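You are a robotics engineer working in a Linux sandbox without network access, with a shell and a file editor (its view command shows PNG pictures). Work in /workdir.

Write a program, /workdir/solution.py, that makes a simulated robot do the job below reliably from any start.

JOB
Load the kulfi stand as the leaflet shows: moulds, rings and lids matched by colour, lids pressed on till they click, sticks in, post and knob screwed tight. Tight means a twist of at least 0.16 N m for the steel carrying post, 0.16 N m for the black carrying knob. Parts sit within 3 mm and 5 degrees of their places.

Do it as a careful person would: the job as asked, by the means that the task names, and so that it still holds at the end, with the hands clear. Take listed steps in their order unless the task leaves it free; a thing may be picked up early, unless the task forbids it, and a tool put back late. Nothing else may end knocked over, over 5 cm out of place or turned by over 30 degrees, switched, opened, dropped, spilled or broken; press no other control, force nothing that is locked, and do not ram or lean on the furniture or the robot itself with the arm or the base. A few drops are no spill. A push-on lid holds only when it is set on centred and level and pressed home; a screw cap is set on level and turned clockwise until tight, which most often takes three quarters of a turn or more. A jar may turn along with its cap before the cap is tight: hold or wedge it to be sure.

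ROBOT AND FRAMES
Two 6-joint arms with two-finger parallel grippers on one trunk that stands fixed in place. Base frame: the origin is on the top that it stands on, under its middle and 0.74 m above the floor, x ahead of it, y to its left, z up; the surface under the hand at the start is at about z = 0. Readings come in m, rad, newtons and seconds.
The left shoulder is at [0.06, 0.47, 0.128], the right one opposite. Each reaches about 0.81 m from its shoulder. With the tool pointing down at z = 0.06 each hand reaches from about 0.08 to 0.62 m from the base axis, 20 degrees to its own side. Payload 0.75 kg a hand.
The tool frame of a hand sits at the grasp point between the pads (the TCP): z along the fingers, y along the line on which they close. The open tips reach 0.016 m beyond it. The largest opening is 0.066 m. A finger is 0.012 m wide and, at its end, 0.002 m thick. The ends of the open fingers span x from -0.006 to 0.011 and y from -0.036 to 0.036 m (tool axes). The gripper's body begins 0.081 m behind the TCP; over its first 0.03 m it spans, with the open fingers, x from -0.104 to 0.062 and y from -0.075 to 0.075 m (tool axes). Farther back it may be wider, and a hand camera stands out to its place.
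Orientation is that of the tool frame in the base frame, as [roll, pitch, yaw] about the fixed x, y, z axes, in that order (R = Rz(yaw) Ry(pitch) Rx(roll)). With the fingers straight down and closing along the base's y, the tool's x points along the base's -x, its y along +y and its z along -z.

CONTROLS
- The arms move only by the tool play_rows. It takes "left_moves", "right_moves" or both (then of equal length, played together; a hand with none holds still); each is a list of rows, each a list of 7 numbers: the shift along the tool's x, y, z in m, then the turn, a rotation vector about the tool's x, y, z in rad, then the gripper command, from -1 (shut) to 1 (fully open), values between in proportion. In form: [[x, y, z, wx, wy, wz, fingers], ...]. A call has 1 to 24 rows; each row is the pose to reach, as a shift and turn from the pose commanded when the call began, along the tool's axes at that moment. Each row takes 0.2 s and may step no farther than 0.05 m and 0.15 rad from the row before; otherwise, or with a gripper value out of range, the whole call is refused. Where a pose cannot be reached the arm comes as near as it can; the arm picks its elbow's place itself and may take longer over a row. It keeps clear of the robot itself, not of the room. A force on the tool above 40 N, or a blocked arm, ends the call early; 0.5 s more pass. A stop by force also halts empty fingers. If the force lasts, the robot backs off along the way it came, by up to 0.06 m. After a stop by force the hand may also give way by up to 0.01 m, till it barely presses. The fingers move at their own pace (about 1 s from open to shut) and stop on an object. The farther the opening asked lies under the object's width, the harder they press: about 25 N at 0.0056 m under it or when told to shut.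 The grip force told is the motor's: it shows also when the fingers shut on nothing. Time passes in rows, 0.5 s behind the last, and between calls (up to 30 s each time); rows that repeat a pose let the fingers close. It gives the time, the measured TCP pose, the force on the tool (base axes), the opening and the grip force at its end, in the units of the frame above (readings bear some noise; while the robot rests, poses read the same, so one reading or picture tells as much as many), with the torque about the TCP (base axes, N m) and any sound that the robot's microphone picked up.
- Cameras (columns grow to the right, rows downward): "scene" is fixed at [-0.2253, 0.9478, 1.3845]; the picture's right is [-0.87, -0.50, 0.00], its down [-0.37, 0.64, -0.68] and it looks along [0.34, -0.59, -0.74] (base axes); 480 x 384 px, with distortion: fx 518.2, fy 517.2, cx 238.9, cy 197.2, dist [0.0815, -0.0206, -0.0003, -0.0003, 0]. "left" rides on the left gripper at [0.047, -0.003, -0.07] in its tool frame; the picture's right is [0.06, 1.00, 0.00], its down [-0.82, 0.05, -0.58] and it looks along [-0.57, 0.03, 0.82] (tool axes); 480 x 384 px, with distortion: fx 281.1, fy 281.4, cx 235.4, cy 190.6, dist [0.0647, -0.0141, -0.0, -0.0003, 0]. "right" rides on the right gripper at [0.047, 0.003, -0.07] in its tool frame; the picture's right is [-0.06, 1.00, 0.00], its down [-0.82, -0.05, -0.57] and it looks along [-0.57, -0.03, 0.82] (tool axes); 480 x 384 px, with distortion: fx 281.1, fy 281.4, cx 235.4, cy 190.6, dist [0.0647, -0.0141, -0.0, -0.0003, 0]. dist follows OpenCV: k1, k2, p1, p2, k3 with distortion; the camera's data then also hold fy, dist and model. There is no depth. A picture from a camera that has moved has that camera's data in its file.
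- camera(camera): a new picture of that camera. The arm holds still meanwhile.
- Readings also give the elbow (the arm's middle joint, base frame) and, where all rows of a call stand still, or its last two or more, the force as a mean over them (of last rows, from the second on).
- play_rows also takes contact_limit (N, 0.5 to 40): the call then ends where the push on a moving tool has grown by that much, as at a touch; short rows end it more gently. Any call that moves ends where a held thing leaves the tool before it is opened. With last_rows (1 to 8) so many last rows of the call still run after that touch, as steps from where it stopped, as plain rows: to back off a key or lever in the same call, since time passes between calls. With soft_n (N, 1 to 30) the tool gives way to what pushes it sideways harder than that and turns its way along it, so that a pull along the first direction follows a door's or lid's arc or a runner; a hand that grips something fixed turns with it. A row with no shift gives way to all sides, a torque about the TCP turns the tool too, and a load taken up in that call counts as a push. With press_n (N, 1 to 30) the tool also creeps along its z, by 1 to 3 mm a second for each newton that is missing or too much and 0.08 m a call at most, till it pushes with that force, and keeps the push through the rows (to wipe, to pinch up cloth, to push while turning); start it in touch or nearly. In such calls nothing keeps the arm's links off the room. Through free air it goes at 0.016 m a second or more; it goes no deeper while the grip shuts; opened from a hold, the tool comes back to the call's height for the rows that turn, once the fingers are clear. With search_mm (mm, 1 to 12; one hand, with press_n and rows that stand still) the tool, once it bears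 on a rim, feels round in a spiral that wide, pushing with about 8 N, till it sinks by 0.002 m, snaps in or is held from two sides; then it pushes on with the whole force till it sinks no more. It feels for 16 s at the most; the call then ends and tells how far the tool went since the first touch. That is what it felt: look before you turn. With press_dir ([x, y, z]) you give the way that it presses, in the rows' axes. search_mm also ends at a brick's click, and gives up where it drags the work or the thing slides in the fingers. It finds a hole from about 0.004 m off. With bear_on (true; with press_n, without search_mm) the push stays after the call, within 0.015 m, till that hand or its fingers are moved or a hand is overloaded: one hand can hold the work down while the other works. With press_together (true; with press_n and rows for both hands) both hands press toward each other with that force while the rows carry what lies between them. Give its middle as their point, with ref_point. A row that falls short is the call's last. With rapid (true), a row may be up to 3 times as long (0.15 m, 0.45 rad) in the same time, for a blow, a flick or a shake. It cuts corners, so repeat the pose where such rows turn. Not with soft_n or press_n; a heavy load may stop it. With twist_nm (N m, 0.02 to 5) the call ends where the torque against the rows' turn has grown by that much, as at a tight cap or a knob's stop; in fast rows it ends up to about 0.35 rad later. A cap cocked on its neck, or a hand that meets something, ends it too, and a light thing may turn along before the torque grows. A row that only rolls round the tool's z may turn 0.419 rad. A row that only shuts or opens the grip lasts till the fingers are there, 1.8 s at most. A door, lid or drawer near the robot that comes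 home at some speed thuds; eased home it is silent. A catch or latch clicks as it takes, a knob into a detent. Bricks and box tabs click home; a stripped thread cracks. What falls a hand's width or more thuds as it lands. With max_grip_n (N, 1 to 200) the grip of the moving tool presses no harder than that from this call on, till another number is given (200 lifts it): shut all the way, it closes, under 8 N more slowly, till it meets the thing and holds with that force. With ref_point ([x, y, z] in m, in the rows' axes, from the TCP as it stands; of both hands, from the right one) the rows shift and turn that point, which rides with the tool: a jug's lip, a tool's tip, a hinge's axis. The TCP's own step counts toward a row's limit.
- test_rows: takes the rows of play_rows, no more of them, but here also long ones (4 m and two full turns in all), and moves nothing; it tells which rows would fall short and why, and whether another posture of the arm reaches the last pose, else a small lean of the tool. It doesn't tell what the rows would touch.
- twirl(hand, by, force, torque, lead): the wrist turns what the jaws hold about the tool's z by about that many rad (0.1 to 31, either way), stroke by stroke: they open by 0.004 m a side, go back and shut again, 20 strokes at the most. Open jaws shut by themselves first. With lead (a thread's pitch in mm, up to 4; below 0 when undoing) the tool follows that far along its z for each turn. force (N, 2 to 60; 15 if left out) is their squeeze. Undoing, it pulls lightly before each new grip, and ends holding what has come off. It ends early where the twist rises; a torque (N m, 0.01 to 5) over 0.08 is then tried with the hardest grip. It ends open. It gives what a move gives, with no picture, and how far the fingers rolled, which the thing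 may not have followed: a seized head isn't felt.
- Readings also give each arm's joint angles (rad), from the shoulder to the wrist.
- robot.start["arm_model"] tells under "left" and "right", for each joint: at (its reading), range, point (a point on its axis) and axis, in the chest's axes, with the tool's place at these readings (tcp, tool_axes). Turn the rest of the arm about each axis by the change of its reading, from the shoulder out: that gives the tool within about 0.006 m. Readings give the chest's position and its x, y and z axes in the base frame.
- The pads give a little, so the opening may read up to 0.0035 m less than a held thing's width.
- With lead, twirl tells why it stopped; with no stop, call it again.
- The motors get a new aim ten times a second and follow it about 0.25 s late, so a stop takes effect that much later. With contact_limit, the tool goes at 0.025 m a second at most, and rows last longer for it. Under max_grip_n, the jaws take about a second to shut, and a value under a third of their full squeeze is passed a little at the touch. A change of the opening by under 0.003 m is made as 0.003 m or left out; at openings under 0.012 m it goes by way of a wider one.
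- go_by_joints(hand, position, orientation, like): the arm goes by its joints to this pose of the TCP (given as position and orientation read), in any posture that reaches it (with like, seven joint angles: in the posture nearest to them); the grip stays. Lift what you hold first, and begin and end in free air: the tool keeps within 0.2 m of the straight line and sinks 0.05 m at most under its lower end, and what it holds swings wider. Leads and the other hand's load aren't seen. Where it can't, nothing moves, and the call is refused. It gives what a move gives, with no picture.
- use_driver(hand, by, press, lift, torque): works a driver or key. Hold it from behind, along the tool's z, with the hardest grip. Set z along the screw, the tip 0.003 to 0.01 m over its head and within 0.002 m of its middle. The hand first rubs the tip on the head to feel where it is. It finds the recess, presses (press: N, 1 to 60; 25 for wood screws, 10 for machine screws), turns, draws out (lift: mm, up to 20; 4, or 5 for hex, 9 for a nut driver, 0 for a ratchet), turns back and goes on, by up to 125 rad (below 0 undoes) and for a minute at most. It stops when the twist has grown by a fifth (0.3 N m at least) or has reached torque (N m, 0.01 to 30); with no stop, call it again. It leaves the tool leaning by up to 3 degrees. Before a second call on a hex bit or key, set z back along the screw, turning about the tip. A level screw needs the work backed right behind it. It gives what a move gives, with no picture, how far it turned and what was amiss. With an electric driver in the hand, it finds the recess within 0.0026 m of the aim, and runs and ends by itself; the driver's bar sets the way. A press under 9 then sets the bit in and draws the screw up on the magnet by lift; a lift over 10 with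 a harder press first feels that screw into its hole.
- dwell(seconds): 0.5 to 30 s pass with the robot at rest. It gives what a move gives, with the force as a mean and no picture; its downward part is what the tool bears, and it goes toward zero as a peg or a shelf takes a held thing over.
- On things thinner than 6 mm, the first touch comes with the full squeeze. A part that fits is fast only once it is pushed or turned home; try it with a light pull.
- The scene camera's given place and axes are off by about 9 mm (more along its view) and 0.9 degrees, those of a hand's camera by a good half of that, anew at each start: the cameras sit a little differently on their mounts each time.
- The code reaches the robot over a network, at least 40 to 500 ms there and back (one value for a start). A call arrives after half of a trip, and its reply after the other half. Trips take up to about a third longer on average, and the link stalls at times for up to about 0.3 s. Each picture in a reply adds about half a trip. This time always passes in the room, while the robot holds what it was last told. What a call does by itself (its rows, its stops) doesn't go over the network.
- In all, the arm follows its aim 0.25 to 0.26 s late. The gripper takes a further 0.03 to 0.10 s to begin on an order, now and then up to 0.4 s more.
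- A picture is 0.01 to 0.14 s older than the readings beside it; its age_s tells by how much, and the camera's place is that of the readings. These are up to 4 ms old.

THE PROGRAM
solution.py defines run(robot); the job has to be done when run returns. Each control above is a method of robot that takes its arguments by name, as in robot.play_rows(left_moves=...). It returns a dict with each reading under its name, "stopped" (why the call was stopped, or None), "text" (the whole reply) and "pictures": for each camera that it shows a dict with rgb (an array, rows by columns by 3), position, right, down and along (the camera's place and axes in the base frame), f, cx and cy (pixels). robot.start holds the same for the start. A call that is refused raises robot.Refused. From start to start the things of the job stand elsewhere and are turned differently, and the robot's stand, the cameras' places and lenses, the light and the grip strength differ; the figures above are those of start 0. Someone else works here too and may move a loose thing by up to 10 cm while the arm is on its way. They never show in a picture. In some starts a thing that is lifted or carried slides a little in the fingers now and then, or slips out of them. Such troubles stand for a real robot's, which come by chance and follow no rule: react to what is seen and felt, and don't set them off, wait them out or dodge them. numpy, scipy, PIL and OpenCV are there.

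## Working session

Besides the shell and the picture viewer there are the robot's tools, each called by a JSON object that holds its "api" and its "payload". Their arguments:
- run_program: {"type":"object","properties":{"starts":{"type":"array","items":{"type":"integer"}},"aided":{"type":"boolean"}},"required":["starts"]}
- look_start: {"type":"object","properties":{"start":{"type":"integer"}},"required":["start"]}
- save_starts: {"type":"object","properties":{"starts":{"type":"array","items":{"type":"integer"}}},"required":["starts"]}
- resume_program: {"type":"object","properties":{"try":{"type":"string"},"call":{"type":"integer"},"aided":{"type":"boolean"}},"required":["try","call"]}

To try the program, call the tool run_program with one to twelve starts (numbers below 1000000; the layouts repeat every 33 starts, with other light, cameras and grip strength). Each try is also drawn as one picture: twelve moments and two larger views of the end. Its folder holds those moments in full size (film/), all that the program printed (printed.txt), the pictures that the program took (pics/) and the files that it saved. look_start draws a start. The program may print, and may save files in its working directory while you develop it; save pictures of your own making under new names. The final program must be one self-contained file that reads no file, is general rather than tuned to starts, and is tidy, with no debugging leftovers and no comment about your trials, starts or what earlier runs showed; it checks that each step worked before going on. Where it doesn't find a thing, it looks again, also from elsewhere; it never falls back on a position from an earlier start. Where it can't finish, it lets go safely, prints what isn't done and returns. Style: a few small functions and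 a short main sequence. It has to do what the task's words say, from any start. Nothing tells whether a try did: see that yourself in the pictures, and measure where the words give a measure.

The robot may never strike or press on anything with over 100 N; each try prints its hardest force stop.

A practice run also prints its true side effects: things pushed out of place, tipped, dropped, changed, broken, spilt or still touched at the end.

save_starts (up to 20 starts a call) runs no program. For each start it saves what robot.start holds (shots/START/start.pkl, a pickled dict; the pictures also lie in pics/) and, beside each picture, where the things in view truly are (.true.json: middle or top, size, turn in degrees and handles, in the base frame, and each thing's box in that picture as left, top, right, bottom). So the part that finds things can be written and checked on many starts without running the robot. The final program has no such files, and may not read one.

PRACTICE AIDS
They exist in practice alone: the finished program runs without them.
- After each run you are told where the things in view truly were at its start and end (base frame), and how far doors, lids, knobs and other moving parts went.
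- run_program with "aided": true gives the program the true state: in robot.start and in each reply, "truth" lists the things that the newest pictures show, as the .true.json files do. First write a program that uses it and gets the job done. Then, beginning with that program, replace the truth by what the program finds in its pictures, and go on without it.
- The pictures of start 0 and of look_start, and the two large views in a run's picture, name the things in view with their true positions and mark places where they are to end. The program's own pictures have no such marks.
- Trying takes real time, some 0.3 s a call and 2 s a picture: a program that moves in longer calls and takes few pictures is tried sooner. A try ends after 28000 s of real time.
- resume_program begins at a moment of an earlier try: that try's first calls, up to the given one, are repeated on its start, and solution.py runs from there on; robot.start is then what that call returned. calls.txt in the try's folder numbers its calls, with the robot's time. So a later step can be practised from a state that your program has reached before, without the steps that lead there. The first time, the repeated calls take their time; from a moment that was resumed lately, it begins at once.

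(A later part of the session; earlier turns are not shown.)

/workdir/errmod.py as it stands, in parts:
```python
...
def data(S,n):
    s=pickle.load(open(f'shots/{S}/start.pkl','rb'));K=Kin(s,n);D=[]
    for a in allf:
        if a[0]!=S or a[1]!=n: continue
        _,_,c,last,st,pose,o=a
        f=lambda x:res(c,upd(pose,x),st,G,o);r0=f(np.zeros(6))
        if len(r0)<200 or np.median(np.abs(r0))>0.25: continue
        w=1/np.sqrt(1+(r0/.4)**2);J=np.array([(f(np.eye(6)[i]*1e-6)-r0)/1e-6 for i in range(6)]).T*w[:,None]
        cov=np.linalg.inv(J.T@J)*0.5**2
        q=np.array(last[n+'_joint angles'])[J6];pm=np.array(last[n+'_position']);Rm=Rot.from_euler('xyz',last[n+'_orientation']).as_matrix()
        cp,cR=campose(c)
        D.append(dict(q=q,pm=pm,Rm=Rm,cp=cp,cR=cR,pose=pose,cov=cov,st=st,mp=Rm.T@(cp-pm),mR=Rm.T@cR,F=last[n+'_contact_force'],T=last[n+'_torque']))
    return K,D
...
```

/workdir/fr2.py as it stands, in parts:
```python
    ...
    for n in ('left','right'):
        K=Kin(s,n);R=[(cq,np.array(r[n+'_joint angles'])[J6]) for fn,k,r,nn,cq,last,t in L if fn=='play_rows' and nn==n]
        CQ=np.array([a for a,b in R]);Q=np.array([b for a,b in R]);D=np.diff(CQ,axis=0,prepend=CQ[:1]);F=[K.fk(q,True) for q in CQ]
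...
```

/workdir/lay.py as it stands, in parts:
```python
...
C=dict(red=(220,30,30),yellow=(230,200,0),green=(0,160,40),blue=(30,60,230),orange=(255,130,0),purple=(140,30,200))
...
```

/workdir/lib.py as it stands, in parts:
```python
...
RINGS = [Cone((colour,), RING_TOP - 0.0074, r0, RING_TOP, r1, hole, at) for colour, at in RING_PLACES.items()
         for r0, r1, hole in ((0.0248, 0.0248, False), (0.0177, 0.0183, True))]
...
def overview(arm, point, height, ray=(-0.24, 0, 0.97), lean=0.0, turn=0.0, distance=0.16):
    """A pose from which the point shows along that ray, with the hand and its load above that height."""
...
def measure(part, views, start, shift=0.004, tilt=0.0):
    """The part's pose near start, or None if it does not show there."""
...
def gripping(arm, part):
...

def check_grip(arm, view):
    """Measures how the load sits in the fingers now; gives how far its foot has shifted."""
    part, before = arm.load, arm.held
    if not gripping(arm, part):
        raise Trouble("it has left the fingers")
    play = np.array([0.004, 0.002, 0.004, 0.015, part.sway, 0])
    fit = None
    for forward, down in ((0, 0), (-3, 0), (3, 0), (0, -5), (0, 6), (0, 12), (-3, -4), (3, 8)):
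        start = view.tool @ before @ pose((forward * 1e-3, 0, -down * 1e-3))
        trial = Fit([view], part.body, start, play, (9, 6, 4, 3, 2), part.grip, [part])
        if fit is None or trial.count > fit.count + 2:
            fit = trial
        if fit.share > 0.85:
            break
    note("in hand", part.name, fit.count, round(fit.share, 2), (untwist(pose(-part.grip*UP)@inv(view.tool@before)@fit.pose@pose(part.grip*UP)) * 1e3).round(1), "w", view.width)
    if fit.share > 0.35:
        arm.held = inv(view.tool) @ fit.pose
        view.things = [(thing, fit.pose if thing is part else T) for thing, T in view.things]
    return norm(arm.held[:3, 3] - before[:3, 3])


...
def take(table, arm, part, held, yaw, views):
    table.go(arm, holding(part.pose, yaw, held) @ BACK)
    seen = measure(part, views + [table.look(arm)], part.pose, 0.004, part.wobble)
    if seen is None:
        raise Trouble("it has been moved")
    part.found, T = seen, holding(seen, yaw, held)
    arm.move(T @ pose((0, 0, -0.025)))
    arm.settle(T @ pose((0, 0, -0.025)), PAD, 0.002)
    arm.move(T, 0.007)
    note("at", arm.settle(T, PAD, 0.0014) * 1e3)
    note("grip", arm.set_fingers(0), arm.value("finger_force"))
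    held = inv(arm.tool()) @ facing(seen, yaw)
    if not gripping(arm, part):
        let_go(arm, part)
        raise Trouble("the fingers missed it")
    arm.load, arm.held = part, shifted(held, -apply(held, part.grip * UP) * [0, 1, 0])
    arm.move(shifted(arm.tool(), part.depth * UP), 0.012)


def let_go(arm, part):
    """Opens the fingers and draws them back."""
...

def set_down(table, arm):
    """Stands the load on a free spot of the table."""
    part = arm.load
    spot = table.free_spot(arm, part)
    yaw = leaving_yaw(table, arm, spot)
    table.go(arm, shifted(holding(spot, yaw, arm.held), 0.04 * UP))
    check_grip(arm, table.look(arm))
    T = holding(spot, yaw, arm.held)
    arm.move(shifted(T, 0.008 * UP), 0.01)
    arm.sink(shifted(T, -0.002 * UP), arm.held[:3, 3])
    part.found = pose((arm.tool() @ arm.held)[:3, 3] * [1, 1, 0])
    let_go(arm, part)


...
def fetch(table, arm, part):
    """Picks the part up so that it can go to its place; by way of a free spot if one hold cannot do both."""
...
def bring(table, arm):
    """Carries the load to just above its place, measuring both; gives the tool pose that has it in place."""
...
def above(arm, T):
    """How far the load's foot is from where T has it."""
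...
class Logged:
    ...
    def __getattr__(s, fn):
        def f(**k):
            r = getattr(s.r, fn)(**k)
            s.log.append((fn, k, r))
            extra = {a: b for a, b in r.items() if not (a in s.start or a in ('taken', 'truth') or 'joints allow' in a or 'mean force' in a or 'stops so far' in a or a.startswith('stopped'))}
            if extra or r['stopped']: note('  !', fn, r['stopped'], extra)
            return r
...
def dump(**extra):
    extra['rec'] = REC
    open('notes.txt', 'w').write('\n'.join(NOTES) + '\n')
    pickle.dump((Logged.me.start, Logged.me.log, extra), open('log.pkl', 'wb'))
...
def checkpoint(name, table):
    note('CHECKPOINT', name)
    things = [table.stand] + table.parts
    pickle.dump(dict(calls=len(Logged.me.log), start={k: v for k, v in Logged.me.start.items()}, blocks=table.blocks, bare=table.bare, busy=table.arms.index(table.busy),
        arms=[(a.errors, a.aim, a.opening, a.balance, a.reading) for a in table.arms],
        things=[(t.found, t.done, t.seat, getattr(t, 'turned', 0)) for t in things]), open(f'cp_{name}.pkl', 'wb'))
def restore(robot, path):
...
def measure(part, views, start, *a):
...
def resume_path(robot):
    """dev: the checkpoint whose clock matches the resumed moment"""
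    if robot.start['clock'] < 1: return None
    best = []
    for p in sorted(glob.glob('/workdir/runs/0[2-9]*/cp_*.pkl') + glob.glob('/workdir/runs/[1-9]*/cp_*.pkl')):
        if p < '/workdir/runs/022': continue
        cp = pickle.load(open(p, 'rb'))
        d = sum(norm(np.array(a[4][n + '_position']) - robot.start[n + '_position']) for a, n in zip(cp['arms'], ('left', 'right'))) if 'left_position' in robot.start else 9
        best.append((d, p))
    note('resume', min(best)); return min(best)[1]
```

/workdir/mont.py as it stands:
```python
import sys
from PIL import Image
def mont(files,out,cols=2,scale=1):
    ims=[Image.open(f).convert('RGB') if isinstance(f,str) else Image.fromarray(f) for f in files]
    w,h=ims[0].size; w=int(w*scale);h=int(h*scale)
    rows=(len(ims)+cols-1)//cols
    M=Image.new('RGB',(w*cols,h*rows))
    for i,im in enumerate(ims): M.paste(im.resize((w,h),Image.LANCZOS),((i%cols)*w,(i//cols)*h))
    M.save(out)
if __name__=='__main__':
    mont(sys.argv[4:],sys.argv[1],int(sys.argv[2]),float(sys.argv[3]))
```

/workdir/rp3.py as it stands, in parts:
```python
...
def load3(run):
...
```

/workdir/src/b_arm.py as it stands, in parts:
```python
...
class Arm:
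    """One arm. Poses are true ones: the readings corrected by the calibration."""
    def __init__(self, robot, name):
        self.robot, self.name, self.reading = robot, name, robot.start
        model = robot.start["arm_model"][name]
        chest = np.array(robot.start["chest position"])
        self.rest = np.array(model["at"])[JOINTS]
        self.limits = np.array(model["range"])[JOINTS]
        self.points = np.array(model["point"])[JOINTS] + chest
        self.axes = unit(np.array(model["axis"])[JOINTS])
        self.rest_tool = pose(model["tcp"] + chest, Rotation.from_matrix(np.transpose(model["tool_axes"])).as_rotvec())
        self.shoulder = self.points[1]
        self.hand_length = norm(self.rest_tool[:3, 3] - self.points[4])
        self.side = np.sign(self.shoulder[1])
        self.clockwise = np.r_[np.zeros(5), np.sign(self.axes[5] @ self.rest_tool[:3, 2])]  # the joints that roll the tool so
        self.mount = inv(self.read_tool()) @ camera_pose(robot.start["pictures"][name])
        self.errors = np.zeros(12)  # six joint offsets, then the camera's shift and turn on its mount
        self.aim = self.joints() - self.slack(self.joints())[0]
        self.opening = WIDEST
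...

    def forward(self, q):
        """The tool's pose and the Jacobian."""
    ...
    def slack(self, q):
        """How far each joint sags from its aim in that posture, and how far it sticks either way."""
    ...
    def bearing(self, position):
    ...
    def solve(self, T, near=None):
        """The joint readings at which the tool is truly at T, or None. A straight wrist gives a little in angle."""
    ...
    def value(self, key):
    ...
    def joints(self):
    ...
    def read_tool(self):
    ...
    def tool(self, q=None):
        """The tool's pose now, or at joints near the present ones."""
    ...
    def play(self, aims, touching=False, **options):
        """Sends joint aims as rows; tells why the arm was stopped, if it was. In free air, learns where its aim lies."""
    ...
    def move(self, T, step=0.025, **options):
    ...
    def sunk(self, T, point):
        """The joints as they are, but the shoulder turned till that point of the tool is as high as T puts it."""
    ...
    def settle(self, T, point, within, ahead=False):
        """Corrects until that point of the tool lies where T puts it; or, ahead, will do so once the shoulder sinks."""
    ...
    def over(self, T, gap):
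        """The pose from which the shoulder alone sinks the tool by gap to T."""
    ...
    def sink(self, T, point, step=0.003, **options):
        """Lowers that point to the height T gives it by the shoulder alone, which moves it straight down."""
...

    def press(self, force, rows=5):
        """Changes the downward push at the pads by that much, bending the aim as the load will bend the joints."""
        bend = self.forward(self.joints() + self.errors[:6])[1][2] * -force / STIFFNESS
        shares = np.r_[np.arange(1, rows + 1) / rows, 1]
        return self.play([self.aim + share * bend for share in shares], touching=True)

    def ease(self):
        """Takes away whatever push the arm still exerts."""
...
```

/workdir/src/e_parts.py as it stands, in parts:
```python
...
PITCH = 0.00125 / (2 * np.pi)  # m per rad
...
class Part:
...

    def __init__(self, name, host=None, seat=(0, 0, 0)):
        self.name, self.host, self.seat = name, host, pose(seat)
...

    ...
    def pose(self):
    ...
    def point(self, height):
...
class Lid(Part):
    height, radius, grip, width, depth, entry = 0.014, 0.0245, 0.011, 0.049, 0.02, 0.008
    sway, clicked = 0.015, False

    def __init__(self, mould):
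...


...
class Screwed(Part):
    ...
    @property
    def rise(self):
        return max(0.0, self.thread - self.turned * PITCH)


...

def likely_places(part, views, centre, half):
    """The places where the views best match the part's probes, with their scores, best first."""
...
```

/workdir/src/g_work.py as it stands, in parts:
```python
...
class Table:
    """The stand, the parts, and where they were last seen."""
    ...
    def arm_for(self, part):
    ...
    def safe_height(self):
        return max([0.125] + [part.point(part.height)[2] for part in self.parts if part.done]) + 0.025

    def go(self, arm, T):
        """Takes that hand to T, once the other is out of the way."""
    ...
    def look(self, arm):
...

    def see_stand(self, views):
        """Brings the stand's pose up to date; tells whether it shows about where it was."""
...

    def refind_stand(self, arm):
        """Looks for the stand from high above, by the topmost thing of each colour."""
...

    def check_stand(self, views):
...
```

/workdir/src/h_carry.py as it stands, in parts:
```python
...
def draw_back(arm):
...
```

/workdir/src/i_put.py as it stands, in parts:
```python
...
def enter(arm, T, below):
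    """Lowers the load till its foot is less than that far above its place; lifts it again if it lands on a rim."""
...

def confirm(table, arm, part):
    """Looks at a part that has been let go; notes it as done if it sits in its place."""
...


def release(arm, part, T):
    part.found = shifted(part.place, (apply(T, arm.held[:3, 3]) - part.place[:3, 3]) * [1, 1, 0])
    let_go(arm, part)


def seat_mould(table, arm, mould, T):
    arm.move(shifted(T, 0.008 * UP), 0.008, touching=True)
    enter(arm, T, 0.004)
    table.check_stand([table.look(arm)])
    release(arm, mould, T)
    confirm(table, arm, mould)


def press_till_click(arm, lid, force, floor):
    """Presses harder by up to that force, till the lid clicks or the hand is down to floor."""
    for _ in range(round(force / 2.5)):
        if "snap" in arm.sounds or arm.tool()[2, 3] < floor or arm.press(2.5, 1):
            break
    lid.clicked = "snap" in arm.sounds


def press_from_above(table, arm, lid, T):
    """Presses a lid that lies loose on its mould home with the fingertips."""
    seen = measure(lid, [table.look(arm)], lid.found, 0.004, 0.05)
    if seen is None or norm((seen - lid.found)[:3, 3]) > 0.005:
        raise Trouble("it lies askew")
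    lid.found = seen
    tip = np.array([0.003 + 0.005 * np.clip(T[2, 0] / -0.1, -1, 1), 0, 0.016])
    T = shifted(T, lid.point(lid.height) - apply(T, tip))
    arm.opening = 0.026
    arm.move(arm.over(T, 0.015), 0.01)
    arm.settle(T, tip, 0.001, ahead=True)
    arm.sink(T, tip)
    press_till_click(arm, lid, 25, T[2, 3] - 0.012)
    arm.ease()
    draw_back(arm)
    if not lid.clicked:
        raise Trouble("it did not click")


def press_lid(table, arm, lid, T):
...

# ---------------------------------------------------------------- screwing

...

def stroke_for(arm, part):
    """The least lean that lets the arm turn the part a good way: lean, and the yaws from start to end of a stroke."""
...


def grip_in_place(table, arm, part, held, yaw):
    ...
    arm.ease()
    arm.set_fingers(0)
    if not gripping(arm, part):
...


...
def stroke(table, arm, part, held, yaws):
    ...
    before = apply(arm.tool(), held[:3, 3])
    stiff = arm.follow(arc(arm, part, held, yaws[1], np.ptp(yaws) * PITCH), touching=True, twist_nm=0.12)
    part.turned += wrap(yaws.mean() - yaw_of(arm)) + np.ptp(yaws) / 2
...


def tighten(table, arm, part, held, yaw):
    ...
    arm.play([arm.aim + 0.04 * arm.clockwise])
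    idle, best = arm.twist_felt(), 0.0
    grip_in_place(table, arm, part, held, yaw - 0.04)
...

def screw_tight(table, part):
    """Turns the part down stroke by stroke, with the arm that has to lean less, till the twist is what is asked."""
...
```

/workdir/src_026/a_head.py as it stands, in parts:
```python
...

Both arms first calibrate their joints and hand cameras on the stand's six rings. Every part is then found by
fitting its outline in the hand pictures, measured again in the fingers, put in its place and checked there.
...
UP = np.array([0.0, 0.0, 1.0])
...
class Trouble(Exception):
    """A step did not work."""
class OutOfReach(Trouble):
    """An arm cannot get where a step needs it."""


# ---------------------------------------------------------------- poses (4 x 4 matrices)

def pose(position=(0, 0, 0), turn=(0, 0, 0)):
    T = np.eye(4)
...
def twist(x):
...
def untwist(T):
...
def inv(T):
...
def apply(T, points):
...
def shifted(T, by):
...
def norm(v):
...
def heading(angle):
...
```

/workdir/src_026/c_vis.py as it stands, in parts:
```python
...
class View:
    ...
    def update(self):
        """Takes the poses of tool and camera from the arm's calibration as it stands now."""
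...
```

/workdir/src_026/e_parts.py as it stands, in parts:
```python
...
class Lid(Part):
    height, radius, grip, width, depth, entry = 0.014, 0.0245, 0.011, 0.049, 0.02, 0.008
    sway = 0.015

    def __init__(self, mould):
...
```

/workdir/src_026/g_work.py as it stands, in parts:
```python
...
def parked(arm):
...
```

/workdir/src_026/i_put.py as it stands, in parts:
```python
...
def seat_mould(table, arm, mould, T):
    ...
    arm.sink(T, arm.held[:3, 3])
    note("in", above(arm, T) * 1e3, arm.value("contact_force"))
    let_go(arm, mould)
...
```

```bash
cd /workdir; python3 - <<'E'
def sub(path, old, new):
    s=open(path).read()
    assert s.count(old)==1, (path, old, s.count(old))
    open(path,'w').write(s.replace(old,new))
sub('src/a_head.py','''    """An arm cannot get where a step needs it."""
''','''    """An arm cannot get where a step needs it."""


class Missed(Trouble):
    """A part landed beside the hole or stud that it was meant for."""
''')
p='src/e_parts.py'
sub(p,'''    def rise(self):
        return max(0.0, self.thread - self.turned * PITCH)
''','''    def on_thread(self):
        return shifted(self.place, max(0.0, self.thread - self.turned * PITCH) * UP)
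''')
sub(p,'''    sway, clicked = 0.015, False
''','''    sway = 0.015
''')
sub('src/g_work.py','for part in self.parts if part.done]) + 0.025','for part in self.parts if part.pose is not None]) + 0.025')
p='src/i_put.py'
s=open(p).read()
a=s.index('def confirm('); b=s.index('# ---------------------------------------------------------------- screwing')
s=s[:a]+'''def release(arm, part, T):
    part.found = shifted(part.place, (apply(T, arm.held[:3, 3]) - part.place[:3, 3]) * [1, 1, 0])
    let_go(arm, part)


def confirm(table, arm, part):
    """Looks whether a part sits where it was let go, from other sides too if need be; then it is done."""
    place = part.found
    for turn in (None, 0, 0.9):
        if turn is not None:
            table.go(arm, overview(arm, part.point(part.grip), table.safe_height(), turn=turn))
        seen = measure(part, [table.look(arm)], place, 0.004, 0.01)
        if seen is not None:
            part.found, part.done = seen, norm((seen - place)[:3, 3] * [0.5, 0.5, 1]) < 0.003
        if part.done:
            return
    raise Trouble("it does not sit in its place")


def seat_mould(table, arm, mould, T):
    arm.move(shifted(T, 0.008 * UP), 0.008, touching=True)
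    enter(arm, T, 0.004)
    table.check_stand([table.look(arm)])
    release(arm, mould, T)
    confirm(table, arm, mould)


def press_till_click(arm, force, floor):
    """Presses harder by up to that force, till a click is heard or the hand is down to floor."""
    for _ in range(round(force / 2.5)):
        if "snap" in arm.sounds or arm.tool()[2, 3] < floor or arm.press(2.5):
            break
    return "snap" in arm.sounds


def press_from_above(table, arm, lid, T):
    """Presses a lid that lies loose on its mould home with the fingertips."""
    seen = measure(lid, [table.look(arm)], lid.found, 0.004, 0.05)
    if seen is None or norm((seen - lid.found)[:3, 3]) > 0.005:
        raise Trouble("it lies askew")
    tip = np.array([0.003 + 0.005 * np.clip(T[2, 0] / -0.1, -1, 1), 0, 0.016])
    T = shifted(T, apply(seen, lid.height * UP) - apply(T, tip))
    arm.opening = 0.026
    arm.move(arm.over(T, 0.015), 0.01)
    arm.settle(T, tip, 0.001, ahead=True)
    arm.sink(T, tip)
    lid.done = press_till_click(arm, 25, T[2, 3] - 0.012)
    arm.ease()
    draw_back(arm)
    if not lid.done:
        raise Trouble("it did not click")


def press_lid(table, arm, lid, T):
    arm.sounds = ""
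    enter(arm, T, 0.0052)
    lid.done = press_till_click(arm, 20, T[2, 3] - 0.003)
    release(arm, lid, T)
    if not lid.done:
        press_from_above(table, arm, lid, T)


def insert_stick(table, arm, stick, T):
    enter(arm, T, stick.entry - 0.008)
    T = shifted(T, (stick.place[:3, 3] - apply(T, arm.held[:3, 3])) * [1, 1, 0])
    arm.move(shifted(T, 0.005 * UP), 0.006, touching=True)
    arm.settle(shifted(T, 0.004 * UP), apply(arm.held, 0.045 * UP), 0.0015)
    release(arm, stick, T)
    confirm(table, arm, stick)


def set_on_thread(table, arm, part, T):
    enter(arm, T, part.entry - 0.003)
    arm.sink(shifted(T, (part.thread - 0.0015) * UP), arm.held[:3, 3])
    part.done = True
    let_go(arm, part)


def load(table, part, put):
    """Brings one part to its place."""
    arm = table.arm_for(part)
    if part.done:
        return
    if arm.load is not part or not gripping(arm, part):
        arm.load = None
        fetch(table, arm, part)
    put(table, arm, part, bring(table, arm))


'''+s[b:]
open(p,'w').write(s)
sub('src/b_arm.py','''    def press(self, force, rows=5):''','''    def press(self, force):''')
sub('src/b_arm.py','''        shares = np.r_[np.arange(1, rows + 1) / rows, 1]
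        return self.play([self.aim + share * bend for share in shares], touching=True)''','''        return self.play([self.aim + bend] * 2, touching=True)''')
E
cat > src/m_main.py <<'E'


# ---------------------------------------------------------------- the job

def insist(name, step, *arguments):
    """Does a step; starts it over from what then shows whenever it does not work, up to a limit."""
    patience = 6.0
    while True:
        try:
            return step(*arguments)
        except Trouble as trouble:
            patience -= 0.25 if isinstance(trouble, Missed) else 1
            if patience <= 0:
                raise Trouble(f"{name}: {trouble}") from trouble


def load_stand(table):
    insist("stand", calibrate, table)
    for arm in (table.right, table.left):
        insist("table", table.survey, arm)
    for group, put in ((table.moulds, seat_mould), (table.lids, press_lid), (table.sticks, insert_stick)):
        shoulder = table.arm_for(group[0]).shoulder
        for part in sorted(group, key=lambda part: -norm(part.place[:3, 3] - shoulder)):
            insist(part.name, load, table, part, put)
    for part in (table.post, table.knob):
        insist(part.name, load, table, part, set_on_thread)
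        insist(part.name, screw_tight, table, part)


def clear_hands(table):
    """Sets down whatever is still held and takes the hands away."""
    arm = table.busy
    with contextlib.suppress(Trouble):
        if arm.load is not None and gripping(arm, arm.load):
            set_down(table, arm)
    with contextlib.suppress(Trouble):
        table.go(arm, parked(arm))


def run(robot):
    table = Table([Arm(robot, name) for name in ("left", "right")])
    try:
        load_stand(table)
    except Trouble as trouble:
        print(f"Giving up ({trouble}).")
        print("Not in place:", ", ".join(part.name for part in table.parts if not part.done) or "nothing")
        print("Not tight:", ", ".join(part.name for part in (table.post, table.knob) if not part.tight))
    clear_hands(table)
E
cat > src/dev.py <<'E'


import pickle, time, os, sys, glob
np.set_printoptions(precision=4, suppress=True, linewidth=220)
NOTES, REC = [], []
class Capped(Exception): pass
class Logged:
    def __init__(s, robot):
        s.r = robot; s.start = robot.start; s.Refused = robot.Refused; s.log = []; Logged.me = s; s.t0 = time.time()
    def __getattr__(s, fn):
        def f(**k):
            if len(s.log) > 1900 or time.time() - s.t0 > 5400: raise Capped()
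            r = getattr(s.r, fn)(**k)
            keep = dict(r)
            if r.get('pictures'):
                keep['pictures'] = {n: p for n, p in r['pictures'].items() if fn == 'camera'}
            s.log.append((fn, k, keep))
            extra = {a: b for a, b in r.items() if not (a in s.start or a in ('taken', 'truth') or 'joints allow' in a or 'mean force' in a or 'stops so far' in a or a.startswith('stopped'))}
            if extra or r['stopped']: note('  !', fn, r['stopped'], extra)
            return r
        return f
def note(*a):
    NOTES.append('%4d ' % len(Logged.me.log) + ' '.join(str(round(x, 4) if isinstance(x, float) else x) for x in a))
def dump(**extra):
    extra['rec'] = REC
    open('notes.txt', 'w').write('\n'.join(NOTES) + '\n')
    pickle.dump((Logged.me.start, Logged.me.log, extra), open('log.pkl', 'wb'))
def mm(x): return (np.asarray(x) * 1e3).round(1)
def watch(owner, name, after=None, before=None):
    f = owner[name] if isinstance(owner, dict) else getattr(owner, name)
    def g(*a, **k):
        if before: before(*a, **k)
        try: r = f(*a, **k)
        except Trouble as t:
            if name in ('load', 'screw_tight', 'calibrate'): note('TROUBLE', t)
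            raise
        if after: after(r, *a, **k)
        return r
    if isinstance(owner, dict): owner[name] = g
    else: setattr(owner, name, g)
G = globals()
FITS = []
def snap_(v): return (getattr(v, 'id', None), [(t.name, T) for t, T in v.things])
def best_fit(): 
    f = max(FITS, key=lambda f: f.count); n = len(FITS); FITS.clear(); return n, f.count, round(f.share, 2), mm(f.change), f.pose[:3, 3]
watch(Fit, '__init__', lambda r, s, *a, **k: FITS.append(s))
watch(Arm, 'look', lambda v, s: setattr(v, 'id', len(Logged.me.log)))
def a_measure(r, part, views, start, *a):
    note('measure', part.name, *best_fit()[1:]); REC.append(('measure', part.name, [snap_(v) for v in views], start, a, r))
watch(G, 'measure', a_measure, lambda *a: FITS.clear())
def b_grip(arm, view): FITS.clear(); arm._b = arm.held, snap_(view)
def a_grip(r, arm, view):
    p = arm.load; note('in hand', p.name, *best_fit()[:3], mm(untwist(pose(-p.grip*UP) @ inv(arm._b[0]) @ arm.held @ pose(p.grip*UP))), 'w', view.width)
    REC.append(('grip', p.name, [arm._b[1]], arm._b[0], (), arm.held))
watch(G, 'check_grip', a_grip, b_grip)
def b_stand(t, views): FITS.clear(); t._b = t.stand.found
def a_stand(r, t, views): note('stand', r, *best_fit(), 'yaw', round(np.arctan2(t.stand.found[1, 0], t.stand.found[0, 0]), 3)); REC.append(('stand', 'stand', [snap_(v) for v in views], t._b, (), t.stand.found))
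watch(Table, 'see_stand', a_stand, b_stand)
watch(Table, 'refind_stand', None, lambda *a: note('refind'))
watch(Table, 'survey', lambda r, t, arm, *a: note('survey', arm.name, [(p.name[:3], None if p.found is None else p.found[:2, 3].round(3).tolist()) for p in t.parts if t.arm_for(p) is arm and not p.done]))
watch(G, 'likely_places', lambda r, part, *a: note('  survey scores', part.name, [round(float(s), 2) for p, s in r[:8 if isinstance(part, Stick) else 3]]))
watch(G, 'adjust', lambda r, arms, s: s[-1][1].shape is not RINGS and note('calib', r[0][:2, 3], r[1].round(1), mm(s[-1][0].arm.errors)))
watch(G, 'plan', lambda r, t, arm, part, place: sys._getframe(2).f_code.co_name == 'fetch' and note('plan', part.name, r[0], *(() if r[1] is None else ('lean', round(np.arccos(-r[1][2, 2]), 2), 'turn', round(r[2] - arm.bearing(part.pose[:3, 3]), 2)))))
def a_settle(r, arm, T, point, within, ahead=False):
    q = arm.sunk(T, point) if ahead else arm.joints()
    if within < 0.002: note('settle', sys._getframe(2).f_code.co_name, mm(apply(arm.tool(q), point) - apply(T, point)), *([mm(apply(arm.tool(), point) - apply(T, point))[2]] * ahead))
watch(Arm, 'settle', a_settle)
watch(Arm, 'sink', lambda r, arm, T, point: note('sink', mm(apply(arm.tool(), point) - apply(T, point)), 'z', mm(apply(arm.tool(), point)[2]), arm.value('contact_force')))
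watch(Arm, 'press', lambda r, arm, f: note('  press', mm(arm.tool()[:3, 3]), arm.value('contact_force')))
watch(Arm, 'set_fingers', lambda r, arm, o: o == 0 and note('grip', arm.value('width'), arm.value('finger_force')))
watch(G, 'release', None, lambda arm, part, T: note('release', mm(above(arm, T)), 'vs nominal', mm(apply(arm.tool(), arm.held[:3, 3]) - part.place[:3, 3])))
watch(G, 'set_down', None, lambda *a: note('SET DOWN'))
watch(G, 'press_from_above', None, lambda *a: note('FROM ABOVE'))
watch(G, 'stroke_for', lambda r, arm, part: note('screw', arm.name, r[0], r[1] is not None and np.ptp(r[1])))
watch(G, 'stroke', lambda r, t, arm, part, *a: note('stroke', r, part.turned))
watch(Arm, 'twist_felt', lambda r, arm: note('  twist', r))
watch(G, 'tighten', lambda r, *a: note('tighten', r))
watch(G, 'calibrate'); watch(G, 'screw_tight', None, lambda t, part: checkpoint(part.name + '_on', t))
SEEN = set()
def b_load(t, part, put):
    kind = type(part).__name__
    if kind not in SEEN: SEEN.add(kind); checkpoint(kind, t)
    note('=====', part.name, 'clock', Logged.me.log[-1][2].get('clock') if Logged.me.log else 0, 'real', round(time.time() - Logged.me.t0), 'cpu', round(time.process_time()))
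watch(G, 'load', None, b_load)

def checkpoint(name, table):
    note('CHECKPOINT', name)
    things = [table.stand] + table.parts
    pickle.dump(dict(calls=len(Logged.me.log), start={k: v for k, v in Logged.me.start.items()}, blocks=table.blocks, bare=table.bare, busy=table.arms.index(table.busy),
        arms=[(a.errors, a.aim, a.opening, a.balance, a.reading) for a in table.arms],
        things=[(t.found, t.done, getattr(t, 'turned', 0), getattr(t, 'tight', 0)) for t in things]), open(f'cp_{name}.pkl', 'wb'))
def restore(robot, path):
    cp = pickle.load(open(path, 'rb'))
    robot.start = cp['start']
    arms = [Arm(robot, n) for n in ('left', 'right')]
    for a, x in zip(arms, cp['arms']): a.errors, a.aim, a.opening, a.balance, a.reading = x
    table = Table(arms)
    table.blocks, table.bare, table.busy = cp['blocks'], cp['bare'], arms[cp['busy']]
    for t, x in zip([table.stand] + table.parts, cp['things']):
        t.found, t.done = x[:2]
        if isinstance(t, Screwed): t.turned, t.tight = x[2:]
    return table
def resume_path(robot):
    if robot.start['clock'] < 1: return None
    best = []
    for p in sorted(glob.glob('/workdir/runs/*/cp_*.pkl')):
        if p < '/workdir/runs/027': continue
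        cp = pickle.load(open(p, 'rb'))
        best.append((sum(norm(np.array(a[4][n + '_position']) - robot.start[n + '_position']) for a, n in zip(cp['arms'], ('left', 'right'))), p))
    note('resume', min(best)); return min(best)[1]
E
cat > ex/full.py <<'E'

_run, _Table = run, Table
def run(robot):
    robot = Logged(robot); made = []
    path = resume_path(robot)
    def make(arms):
        made.append(restore(robot, path) if path else _Table(arms)); return made[0]
    G['Table'] = make
    if path:
        _insist = insist
        G['insist'] = lambda name, step, *a: None if name in ('stand', 'table') or step is screw_tight and a[1].tight else _insist(name, step, *a)
    try:
        _run(robot)
    except Capped:
        note('CAPPED'); print('CAPPED')
    finally:
        note('END real', round(time.time() - robot.t0), 'cpu', round(time.process_time()))
        dump(errors=[a.errors for a in made[0].arms])
        print(len(robot.log), 'calls;', '; '.join(' '.join(n.split()[2:]) for n in NOTES if 'TROUBLE' in n)[:600])
E
cat > build.sh <<'E'
#!/bin/bash
# usage: build.sh [dev main]; without one: the final program
cd /workdir
cat src/[a-c]_*.py src/[d-w]_*.py src/dev.py > lib.py
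if [ -n "$1" ]; then cat lib.py $1 > solution.py; else cat src/[a-w]_*.py > solution.py; fi
python3 -c "import solution"; python3 -m pyflakes solution.py 2>/dev/null | head
E
./build.sh ex/full.py; grep -n "note(" src/[a-w]_*.py; df -h /workdir | tail -1; du -sh runs
```

```text
/dev/vda        252G  3.5G   78G   5% /
1.9G	runs
```

```bash
cd /workdir; python3 -m pyflakes --version; cat lay.py | head -40; ls ex; python3 - <<'E'
import json
d=json.load(open('/workdir/shots/1/'+[f for f in __import__('os').listdir('/workdir/shots/1') if 'scene' in f and 'true' in f][0])) if 0 else None
import glob; print(glob.glob('/workdir/shots/1/*'), glob.glob('/workdir/shots/1/*/*'))
E
```

```text
import json,glob,numpy as np,cv2
from mont import mont
C=dict(red=(220,30,30),yellow=(230,200,0),green=(0,160,40),blue=(30,60,230),orange=(255,130,0),purple=(140,30,200))
def things(s):
    out={}
    for f in glob.glob(f'shots/{s}/pics/*.true.json'):
        for t in json.load(open(f))['things']: out[(t['name'],tuple(t['centre']))]=t
    return list(out.values())
if __name__=='__main__':
  ims=[]
  for s in range(33):
    T=things(s);st=[t for t in T if 'stand' in t['name']][0];c=np.array(st['centre'][:2])
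    im=np.full((200,280,3),255,np.uint8);px=lambda p:(int(140-p[1]*250),int(170-p[0]*250))
    for y in (.47,-.47): cv2.circle(im,px((.06,y)),int(.535*250),(200,200,200),1)
    cv2.circle(im,px((0,0)),4,(0,0,0),1)
    for t in T:
        col=C.get(t['name'].split()[0],(90,90,90));cv2.circle(im,px(t['centre']),int(t['size'][0]*125)+1,col,-1 if 'lid' not in t['name'] and 'stand' not in t['name'] else 1)
    L,R=[np.hypot(c[0]-.06,c[1]-y) for y in (.47,-.47)]
    cv2.putText(im,f'{s} L{L:.3f} R{R:.3f}',(2,12),0,.4,(0,0,0));ims.append(im)
  mont(ims,'v/a.png',6)
full.py
full_026.py
kin.py
lib0.py
lib1.py
m1.py
m2.py
m3.py
m4.py
m5.py
m6.py
m7.py
m8.py
m9.py
vis0.py
['/workdir/shots/1/start.pkl', '/workdir/shots/1/pics'] ['/workdir/shots/1/pics/000_scene.png', '/workdir/shots/1/pics/000_left.json', '/workdir/shots/1/pics/000_left.png', '/workdir/shots/1/pics/000_scene.json', '/workdir/shots/1/pics/000_scene.true.json', '/workdir/shots/1/pics/000_right.true.json', '/workdir/shots/1/pics/000_right.png', '/workdir/shots/1/pics/000_left.true.json', '/workdir/shots/1/pics/000_right.json']
python3.13: No module named pyflakes
```

```bash
cd /workdir; cat > mock.py <<'E'
import sys, pickle, types, time, traceback
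import numpy as np
from lay import things
src=''.join(open(f).read() for f in sorted(__import__('glob').glob('src/[a-w]_*.py')))
def trial(n):
    M=types.ModuleType('m'); exec(compile(src,'sol','exec'),M.__dict__)
    start=pickle.load(open(f'shots/{n}/start.pkl','rb')); rng=np.random.default_rng(n); TH=things(n); out=[]
    class Robot:
        class Refused(Exception): pass
        def __init__(s):
            s.start=start; s.k={a:M.Arm(s,a) for a in ('left','right')}; s.C={a:k.read_tool() for a,k in s.k.items()}
            s.q={a:k.joints() for a,k in s.k.items()}; s.aim=dict(s.q); s.w={a:.066 for a in s.k}; s.n=0; s.rows=0; s.turn=0; s.tw=0
            s.G={a:M.inv(k.forward(k.joints())[0])@k.read_tool() for a,k in s.k.items()}
        def reply(s,**x):
            s.n+=1; r=dict(start,stopped=None); r.update(x)
            for a,k in s.k.items():
                T=k.forward(s.q[a])[0]@s.G[a]; q7=np.zeros(7); q7[M.JOINTS]=s.q[a]
                r.update({a+'_position':T[:3,3],a+'_orientation':M.Rotation.from_matrix(T[:3,:3]).as_euler('xyz'),a+'_joint angles':q7,a+'_width':s.w[a],a+'_torque':[0,0,s.tw]})
            return r
        def dwell(s,**k): return s.reply()
        def play_rows(s,**kw):
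            a=[x for x in kw if 'moves' in x][0][:-6]; k=s.k[a]; rows=np.array(kw[a+'_moves']); last=np.eye(4); s.rows+=len(rows)
            for row in rows:
                d=M.untwist(M.inv(last)@M.twist(row[:6])); last=M.twist(row[:6])
                if M.norm(d[:3])>.05 or M.norm(d[3:])>.15: out.append('REFUSED'); raise s.Refused('row')
                Cr=s.C[a]@last@M.inv(s.G[a]); aim=s.aim[a]
                for _ in range(3):
                    T,J=k.forward(aim); aim=aim+np.linalg.solve(J.T@J+1e-6*np.eye(6),J.T@np.r_[Cr[:3,3]-T[:3,3],M.untwist(Cr@M.inv(T))[3:]])
                s.aim[a]=aim; sag,st=k.slack(aim); s.q[a]=np.clip(s.q[a],aim+sag-st,aim+sag+st)
            s.C[a]=s.C[a]@last; g=rows[-1,6]; s.w[a]=cur[0].width-.001 if g==-1 else (g+1)*.033
            s.tw=.35 if g==-1 else .05
            if 'twist_nm' in kw and cur[0].turned>cur[0].thread/M.PITCH-1: 
                s.C[a]=k.forward(s.q[a])[0]@s.G[a]; return s.reply(stopped='twist')
            return s.reply(heard='snap') if len(rows)==2 and np.allclose(rows[0],rows[1]) and (g>-1 or rng.random()<.15) else s.reply()
    cur=[None]; R=Robot(); tab=[]
    M.Arm.look=lambda s: types.SimpleNamespace(arm=s,tool=s.tool(),things=[])
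    M.measure=lambda part,views,start,*a: start
    M.check_grip=lambda arm,view: 0
    M.Table.see_stand=lambda t,v: True
    def calibrate(t):
        st=[x for x in TH if 'stand' in x['name']][0]; t.stand.found=M.pose((*st['centre'][:2],0),(0,0,np.radians(st.get('yaw_deg',st.get('turn',0)) or rng.uniform(0,360)))); t.busy=t.right; tab.append(t)
        for a in t.arms: a.go(M.parked(a))
    def survey(t,arm,shift=0):
        used=[np.array(x['centre'][:2]) for x in TH]; sticks=[x for x in TH if 'stick' in x['name'] and 'rack' not in x['name'] and 'hold' not in x['name']]
        for p in t.parts:
            if t.arm_for(p) is not arm or p.found is not None: continue
            c=[x for x in TH if not isinstance(p,M.Stick) and p.name.split()[0] in x['name'] and p.name.split()[-1] in x['name'] and 'stand' not in x['name']]
            if isinstance(p,M.Stick) and sticks: c=[sticks.pop()]
            if c: xy=c[0]['centre'][:2]
            else:
                while True:
                    xy=arm.shoulder[:2]+rng.uniform(.22,.5)*M.heading(-arm.side*rng.uniform(0,1.3))[:2]
                    if min(M.norm(xy-u) for u in used)>.08 and M.norm(xy-t.stand.point(0)[:2])>.17: used.append(xy); break
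            p.found=M.pose((*xy,p.rest))
        t.bare[arm.name]=np.array([arm.shoulder*[1,1,0]+r*M.heading(np.array(-arm.side*b)) for r in (.25,.35,.45) for b in np.arange(-.3,1.6,.15)])
    M.calibrate=calibrate; M.Table.survey=survey
    for name in ('load','screw_tight'):
        def wrap(f):
            def g(t,p,*a):
                cur[0]=p
                try: return f(t,p,*a)
                except M.Trouble as e: out.append(f'{p.name}: {e} @{traceback.extract_tb(e.__traceback__)[2].name}'); raise
            return g
        setattr(M,name,wrap(getattr(M,name)))
    sd=M.set_down; M.set_down=lambda t,a:(out.append('relay '+a.load.name),sd(t,a))
    sf=M.stroke_for; leans=[]; M.stroke_for=lambda a,p:(r:=sf(a,p),leans.append(round(float(r[0]),2)))[0]
    t0=time.time(); M.run(R)
    print(n,R.n,'calls',R.rows,'rows %.0fs'%(time.time()-t0),leans,out,flush=True)
for n in map(int,sys.argv[1:]): trial(n)
E
python3 -c "
from lay import things
for t in things(1): print({k:v for k,v in t.items() if k not in ('box',)})" | cut -c1-220; timeout 500 python3 mock.py 1
```

```text
{'name': 'kulfi stand', 'centre': [0.378, 0.005, 0.034], 'size': [0.196, 0.196, 0.068], 'yaw': -95.0, 'tilt': 0, 'foot_top_z': [0.0, 0.068]}
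{'name': 'red kulfi mould', 'centre': [0.327, 0.181, 0.054], 'size': [0.042, 0.04, 0.095], 'yaw': -91.0, 'tilt': 0, 'foot_top_z': [0.006, 0.101]}
{'name': 'yellow kulfi mould', 'centre': [0.11, 0.292, 0.048], 'size': [0.042, 0.04, 0.095], 'yaw': 72.0, 'tilt': 0, 'foot_top_z': [0.0, 0.095]}
{'name': 'kulfi stick', 'centre': [0.396, -0.244, 0.051], 'size': [0.015, 0.015, 0.089], 'yaw': -80.0, 'tilt': 2, 'foot_top_z': [0.006, 0.095]}
{'name': 'green kulfi mould', 'centre': [0.402, 0.18, 0.054], 'size': [0.042, 0.04, 0.095], 'yaw': -91.0, 'tilt': 0, 'foot_top_z': [0.006, 0.101]}
{'name': 'kulfi stick', 'centre': [0.405, -0.299, 0.051], 'size': [0.015, 0.015, 0.089], 'yaw': -80.0, 'tilt': 2, 'foot_top_z': [0.006, 0.095]}
{'name': 'blue kulfi mould', 'centre': [0.206, 0.06, 0.048], 'size': [0.042, 0.04, 0.095], 'yaw': -62.0, 'tilt': 0, 'foot_top_z': [0.0, 0.095]}
{'name': 'kulfi stick', 'centre': [0.446, -0.18, 0.051], 'size': [0.015, 0.015, 0.089], 'yaw': -80.0, 'tilt': 2, 'foot_top_z': [0.006, 0.095]}
{'name': 'orange kulfi mould', 'centre': [0.329, 0.261, 0.054], 'size': [0.042, 0.04, 0.095], 'yaw': -91.0, 'tilt': 0, 'foot_top_z': [0.006, 0.101]}
{'name': 'kulfi stick', 'centre': [0.455, -0.234, 0.051], 'size': [0.015, 0.015, 0.089], 'yaw': -80.0, 'tilt': 2, 'foot_top_z': [0.006, 0.095]}
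{'name': 'purple kulfi mould', 'centre': [0.404, 0.26, 0.054], 'size': [0.042, 0.04, 0.095], 'yaw': -91.0, 'tilt': 0, 'foot_top_z': [0.006, 0.101]}
{'name': 'kulfi stick', 'centre': [0.465, -0.289, 0.051], 'size': [0.015, 0.015, 0.089], 'yaw': -80.0, 'tilt': 2, 'foot_top_z': [0.006, 0.095]}
{'name': 'red mould lid', 'centre': [0.297, -0.247, 0.007], 'size': [0.049, 0.049, 0.014], 'yaw': -90.0, 'tilt': 0, 'foot_top_z': [0.0, 0.014]}
{'name': 'yellow mould lid', 'centre': [0.196, -0.325, 0.007], 'size': [0.049, 0.049, 0.014], 'yaw': 61.0, 'tilt': 0, 'foot_top_z': [0.0, 0.014]}
{'name': 'green mould lid', 'centre': [0.103, -0.032, 0.007], 'size': [0.049, 0.049, 0.014], 'yaw': -79.0, 'tilt': 0, 'foot_top_z': [0.0, 0.014]}
{'name': 'blue mould lid', 'centre': [0.366, -0.376, 0.007], 'size': [0.049, 0.049, 0.014], 'yaw': -72.0, 'tilt': 0, 'foot_top_z': [0.0, 0.014]}
1 610 calls 3865 rows 26s [0.15, 0.2, 0.2, 0.25] []
```

```bash
cd /workdir; sed -i "s/st.get('yaw_deg',st.get('turn',0)) or rng.uniform(0,360)/st['yaw']/" mock.py; export OMP_NUM_THREADS=1 OPENBLAS_NUM_THREADS=1; (python3 mock.py $(seq 0 2 32) > /tmp/m0.txt 2>&1 &) ; timeout 560 python3 mock.py $(seq 1 2 31) > /tmp/m1.txt 2>&1; sleep 10; cat /tmp/m0.txt /tmp/m1.txt | cut -c1-260
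```

```text
0 556 calls 3590 rows 22s [0.1, 0.0, 0.15, 0.05] []
Giving up (blue mould: it is out of reach).
Not in place: green mould, blue mould, red lid, yellow lid, green lid, blue lid, orange lid, purple lid, red mould's stick, yellow mould's stick, green mould's stick, blue mould's stick, orange mould's stick, purple mould's stick, post, knob
Not tight: post, knob
2 67 calls 393 rows 8s [] ['blue mould: it is out of reach @fetch', 'blue mould: it is out of reach @fetch', 'blue mould: it is out of reach @fetch', 'blue mould: it is out of reach @fetch', 'blue mould: it is out of reach @fetch', 'blue mould: it is out of re
4 477 calls 3118 rows 20s [0.0, 0.1, 0.0, 0.2] []
6 471 calls 3103 rows 20s [0.0, 0.0, 0.0, 0.0] []
8 480 calls 3137 rows 23s [0.0, 0.35, 0.0, 0.45] []
10 625 calls 3876 rows 29s [0.1, 0.4, 0.2, 0.45] ['relay yellow lid']
12 491 calls 3273 rows 28s [0.0, 0.55, 0.0, 0.65] ['relay yellow lid']
Giving up (yellow mould: it is out of reach).
Not in place: red mould, yellow mould, red lid, yellow lid, green lid, blue lid, orange lid, purple lid, red mould's stick, yellow mould's stick, green mould's stick, blue mould's stick, orange mould's stick, purple mould's stick, post, knob
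Not tight: post, knob
14 67 calls 411 rows 8s [] ['yellow mould: it is out of reach @fetch', 'yellow mould: it is out of reach @fetch', 'yellow mould: it is out of reach @fetch', 'yellow mould: it is out of reach @fetch', 'yellow mould: it is out of reach @fetch', 'yellow mould: it
16 656 calls 3957 rows 29s [0.45, 0.1, 0.55, 0.2] ['relay yellow lid']
18 485 calls 3306 rows 26s [0.0, 0.7, 0.0, 0.8] ['relay yellow lid']
20 464 calls 3071 rows 20s [0.0, 0.0, 0.0, 0.15] []
22 500 calls 3294 rows 21s [0.25, 0.0, 0.3, 0.0] ['relay yellow lid']
24 489 calls 3218 rows 15s [0.15, 0.0, 0.2, 0.0] []
26 471 calls 3113 rows 16s [0.0, 0.25, 0.0, 0.35] []
28 484 calls 3212 rows 26s [0.0, 0.5, 0.0, 0.6] ['relay yellow mould']
30 581 calls 3666 rows 25s [0.4, 0.0, 0.45, 0.05] []
32 486 calls 3265 rows 24s [0.45, 0.0, 0.5, 0.0] []
1 611 calls 3832 rows 26s [0.15, 0.2, 0.2, 0.25] []
3 474 calls 3158 rows 22s [0.0, 0.4, 0.0, 0.5] []
5 479 calls 3090 rows 20s [0.0, 0.1, 0.0, 0.2] []
7 489 calls 3180 rows 20s [0.0, 0.0, 0.0, 0.0] []
9 602 calls 3921 rows 31s [0.05, 0.6, 0.15, 0.7] ['relay yellow lid']
11 475 calls 3136 rows 22s [0.0, 0.0, 0.0, 0.0] []
13 476 calls 3178 rows 26s [0.0, 0.6, 0.0, 0.7] []
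15 475 calls 3196 rows 19s [0.55, 0.0, 0.6, 0.0] []
17 624 calls 3909 rows 28s [0.05, 0.45, 0.15, 0.55] ['relay yellow mould']
19 490 calls 3203 rows 20s [0.15, 0.0, 0.2, 0.0] []
21 535 calls 3596 rows 26s [0.2, 0.0, 0.25, 0.1] []
23 474 calls 3110 rows 20s [0.0, 0.3, 0.0, 0.4] []
25 480 calls 3217 rows 20s [0.4, 0.0, 0.5, 0.0] []
27 497 calls 3190 rows 22s [0.0, 0.35, 0.0, 0.45] ['relay yellow mould']
29 476 calls 3119 rows 20s [0.0, 0.0, 0.0, 0.0] []
31 501 calls 3281 rows 23s [0.0, 0.05, 0.0, 0.15] ['relay yellow mould', 'relay yellow lid']
```

```bash
cd /workdir; sed -i "s/p.name.split()\[-1\] in x\['name'\] and/p.name.split()[-1]==x['name'].split()[-1] and/" mock.py; sed -i "s/out.append('relay '+a.load.name)/out.append('relay %s %s'%(a.load.name,a.load.found[:2,3].round(2)))/" mock.py; export OMP_NUM_THREADS=1 OPENBLAS_NUM_THREADS=1; (python3 mock.py 2 14 28 17 27 > /tmp/m0.txt 2>&1 &) ; timeout 560 python3 mock.py 10 12 22 9 31 > /tmp/m1.txt 2>&1; sleep 5; cat /tmp/m0.txt /tmp/m1.txt | cut -c1-260
```

```text
2 491 calls 3242 rows 26s [0.0, 0.35, 0.0, 0.45] ['relay yellow lid [ 0.16 -0.32]']
14 486 calls 3254 rows 28s [0.0, 0.3, 0.0, 0.4] ['relay yellow lid [ 0.14 -0.35]']
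28 484 calls 3212 rows 27s [0.0, 0.5, 0.0, 0.6] ['relay yellow mould [0.16 0.36]']
17 624 calls 3909 rows 32s [0.05, 0.45, 0.15, 0.55] ['relay yellow mould [0.14 0.34]']
27 497 calls 3190 rows 23s [0.0, 0.35, 0.0, 0.45] ['relay yellow mould [0.2  0.39]']
10 625 calls 3876 rows 29s [0.1, 0.4, 0.2, 0.45] ['relay yellow lid [ 0.19 -0.32]']
12 491 calls 3273 rows 28s [0.0, 0.55, 0.0, 0.65] ['relay yellow lid [ 0.1  -0.29]']
22 500 calls 3294 rows 23s [0.25, 0.0, 0.3, 0.0] ['relay yellow lid [ 0.16 -0.34]']
9 602 calls 3921 rows 29s [0.05, 0.6, 0.15, 0.7] ['relay yellow lid [ 0.1  -0.26]']
31 501 calls 3281 rows 23s [0.0, 0.05, 0.0, 0.15] ['relay yellow mould [0.16 0.34]', 'relay yellow lid [ 0.18 -0.34]']
```

```bash
cd /workdir; cat > t3.py <<'E'
from rp3 import *
for run in ('026_start71','026_start67','026_start84'):
    log,extra,table,V,P=load3(run)
    ids=[vs[0][0] for kind,name,vs,*_ in extra['rec'] if kind=='grip' and name=='knob']
    post=P['post']; post.done=True
    for a,b in zip(ids[::2],ids[1::2]):
        views=[V[a],V[b]]
        st=[T for t,T in V[b].things if t.name=='stand'][0]; table.stand.found=st
        for v in views: v.things=[(t,post.pose if t is post else T) for t,T in v.things]
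        out=[]
        for vs in (views[:1],views):
            r=measure(post,vs,post.pose); out.append(NOTES[-1][17:45]); out.append(None if r is None else mm((r-post.pose)[:3,3]))
        print(run,a,b,*out)
E
python3 t3.py
```

```text
026_start71 662 665  33 0.97 [-0.   0.6 -0.7 -0. [ 0.6 -0.  -0.7]  36 0.65 [ 0.5  1.  -1.2 -0. [ 1.  -0.5 -1.2]
026_start71 673 676  26 0.84 [-0.2  0.5 -0.2 -0. [ 0.5  0.2 -0.2]  38 0.73 [ 0.4  0.8 -1.4 -0. [ 0.8 -0.4 -1.4]
026_start71 684 687  31 0.86 [-0.3  0.6 -0.2 -0. [ 0.6  0.2 -0.2]  34 0.67 [ 0.1  0.8 -0.7 -0. [ 0.8 -0.2 -0.7]
026_start71 693 696  29 0.85 [-0.1  0.6 -0.3 -0. [ 0.6  0.1 -0.3]  35 0.69 [ 0.3  0.8 -0.6 -0. [ 0.8 -0.3 -0.6]
026_start71 704 707  29 0.91 [ 0.1  0.7 -0.9 -0. [ 0.7 -0.1 -0.9]  32 0.62 [ 1.   1.1 -1.9 -0. [ 1.1 -1.  -1.9]
026_start71 714 717  31 0.91 [-0.3  0.5 -0.1 -0. [ 0.5  0.3 -0.1]  27 0.54 [ 0.4  1.  -0.4 -0. [ 1.  -0.4 -0.4]
026_start67 751 767  0 0.0 [0. 0. 0. 0. 0. 0.] [ None  35 0.85 [ 0.2 -0.2 -1.  -0. [-0.2 -0.2 -1. ]
026_start84 688 691  27 0.84 [-0.5  0.   0.9  0. [-0.1  0.5  0.9]  31 0.72 [-0.1  0.3  0.3 -0. [0.2 0.2 0.3]
```

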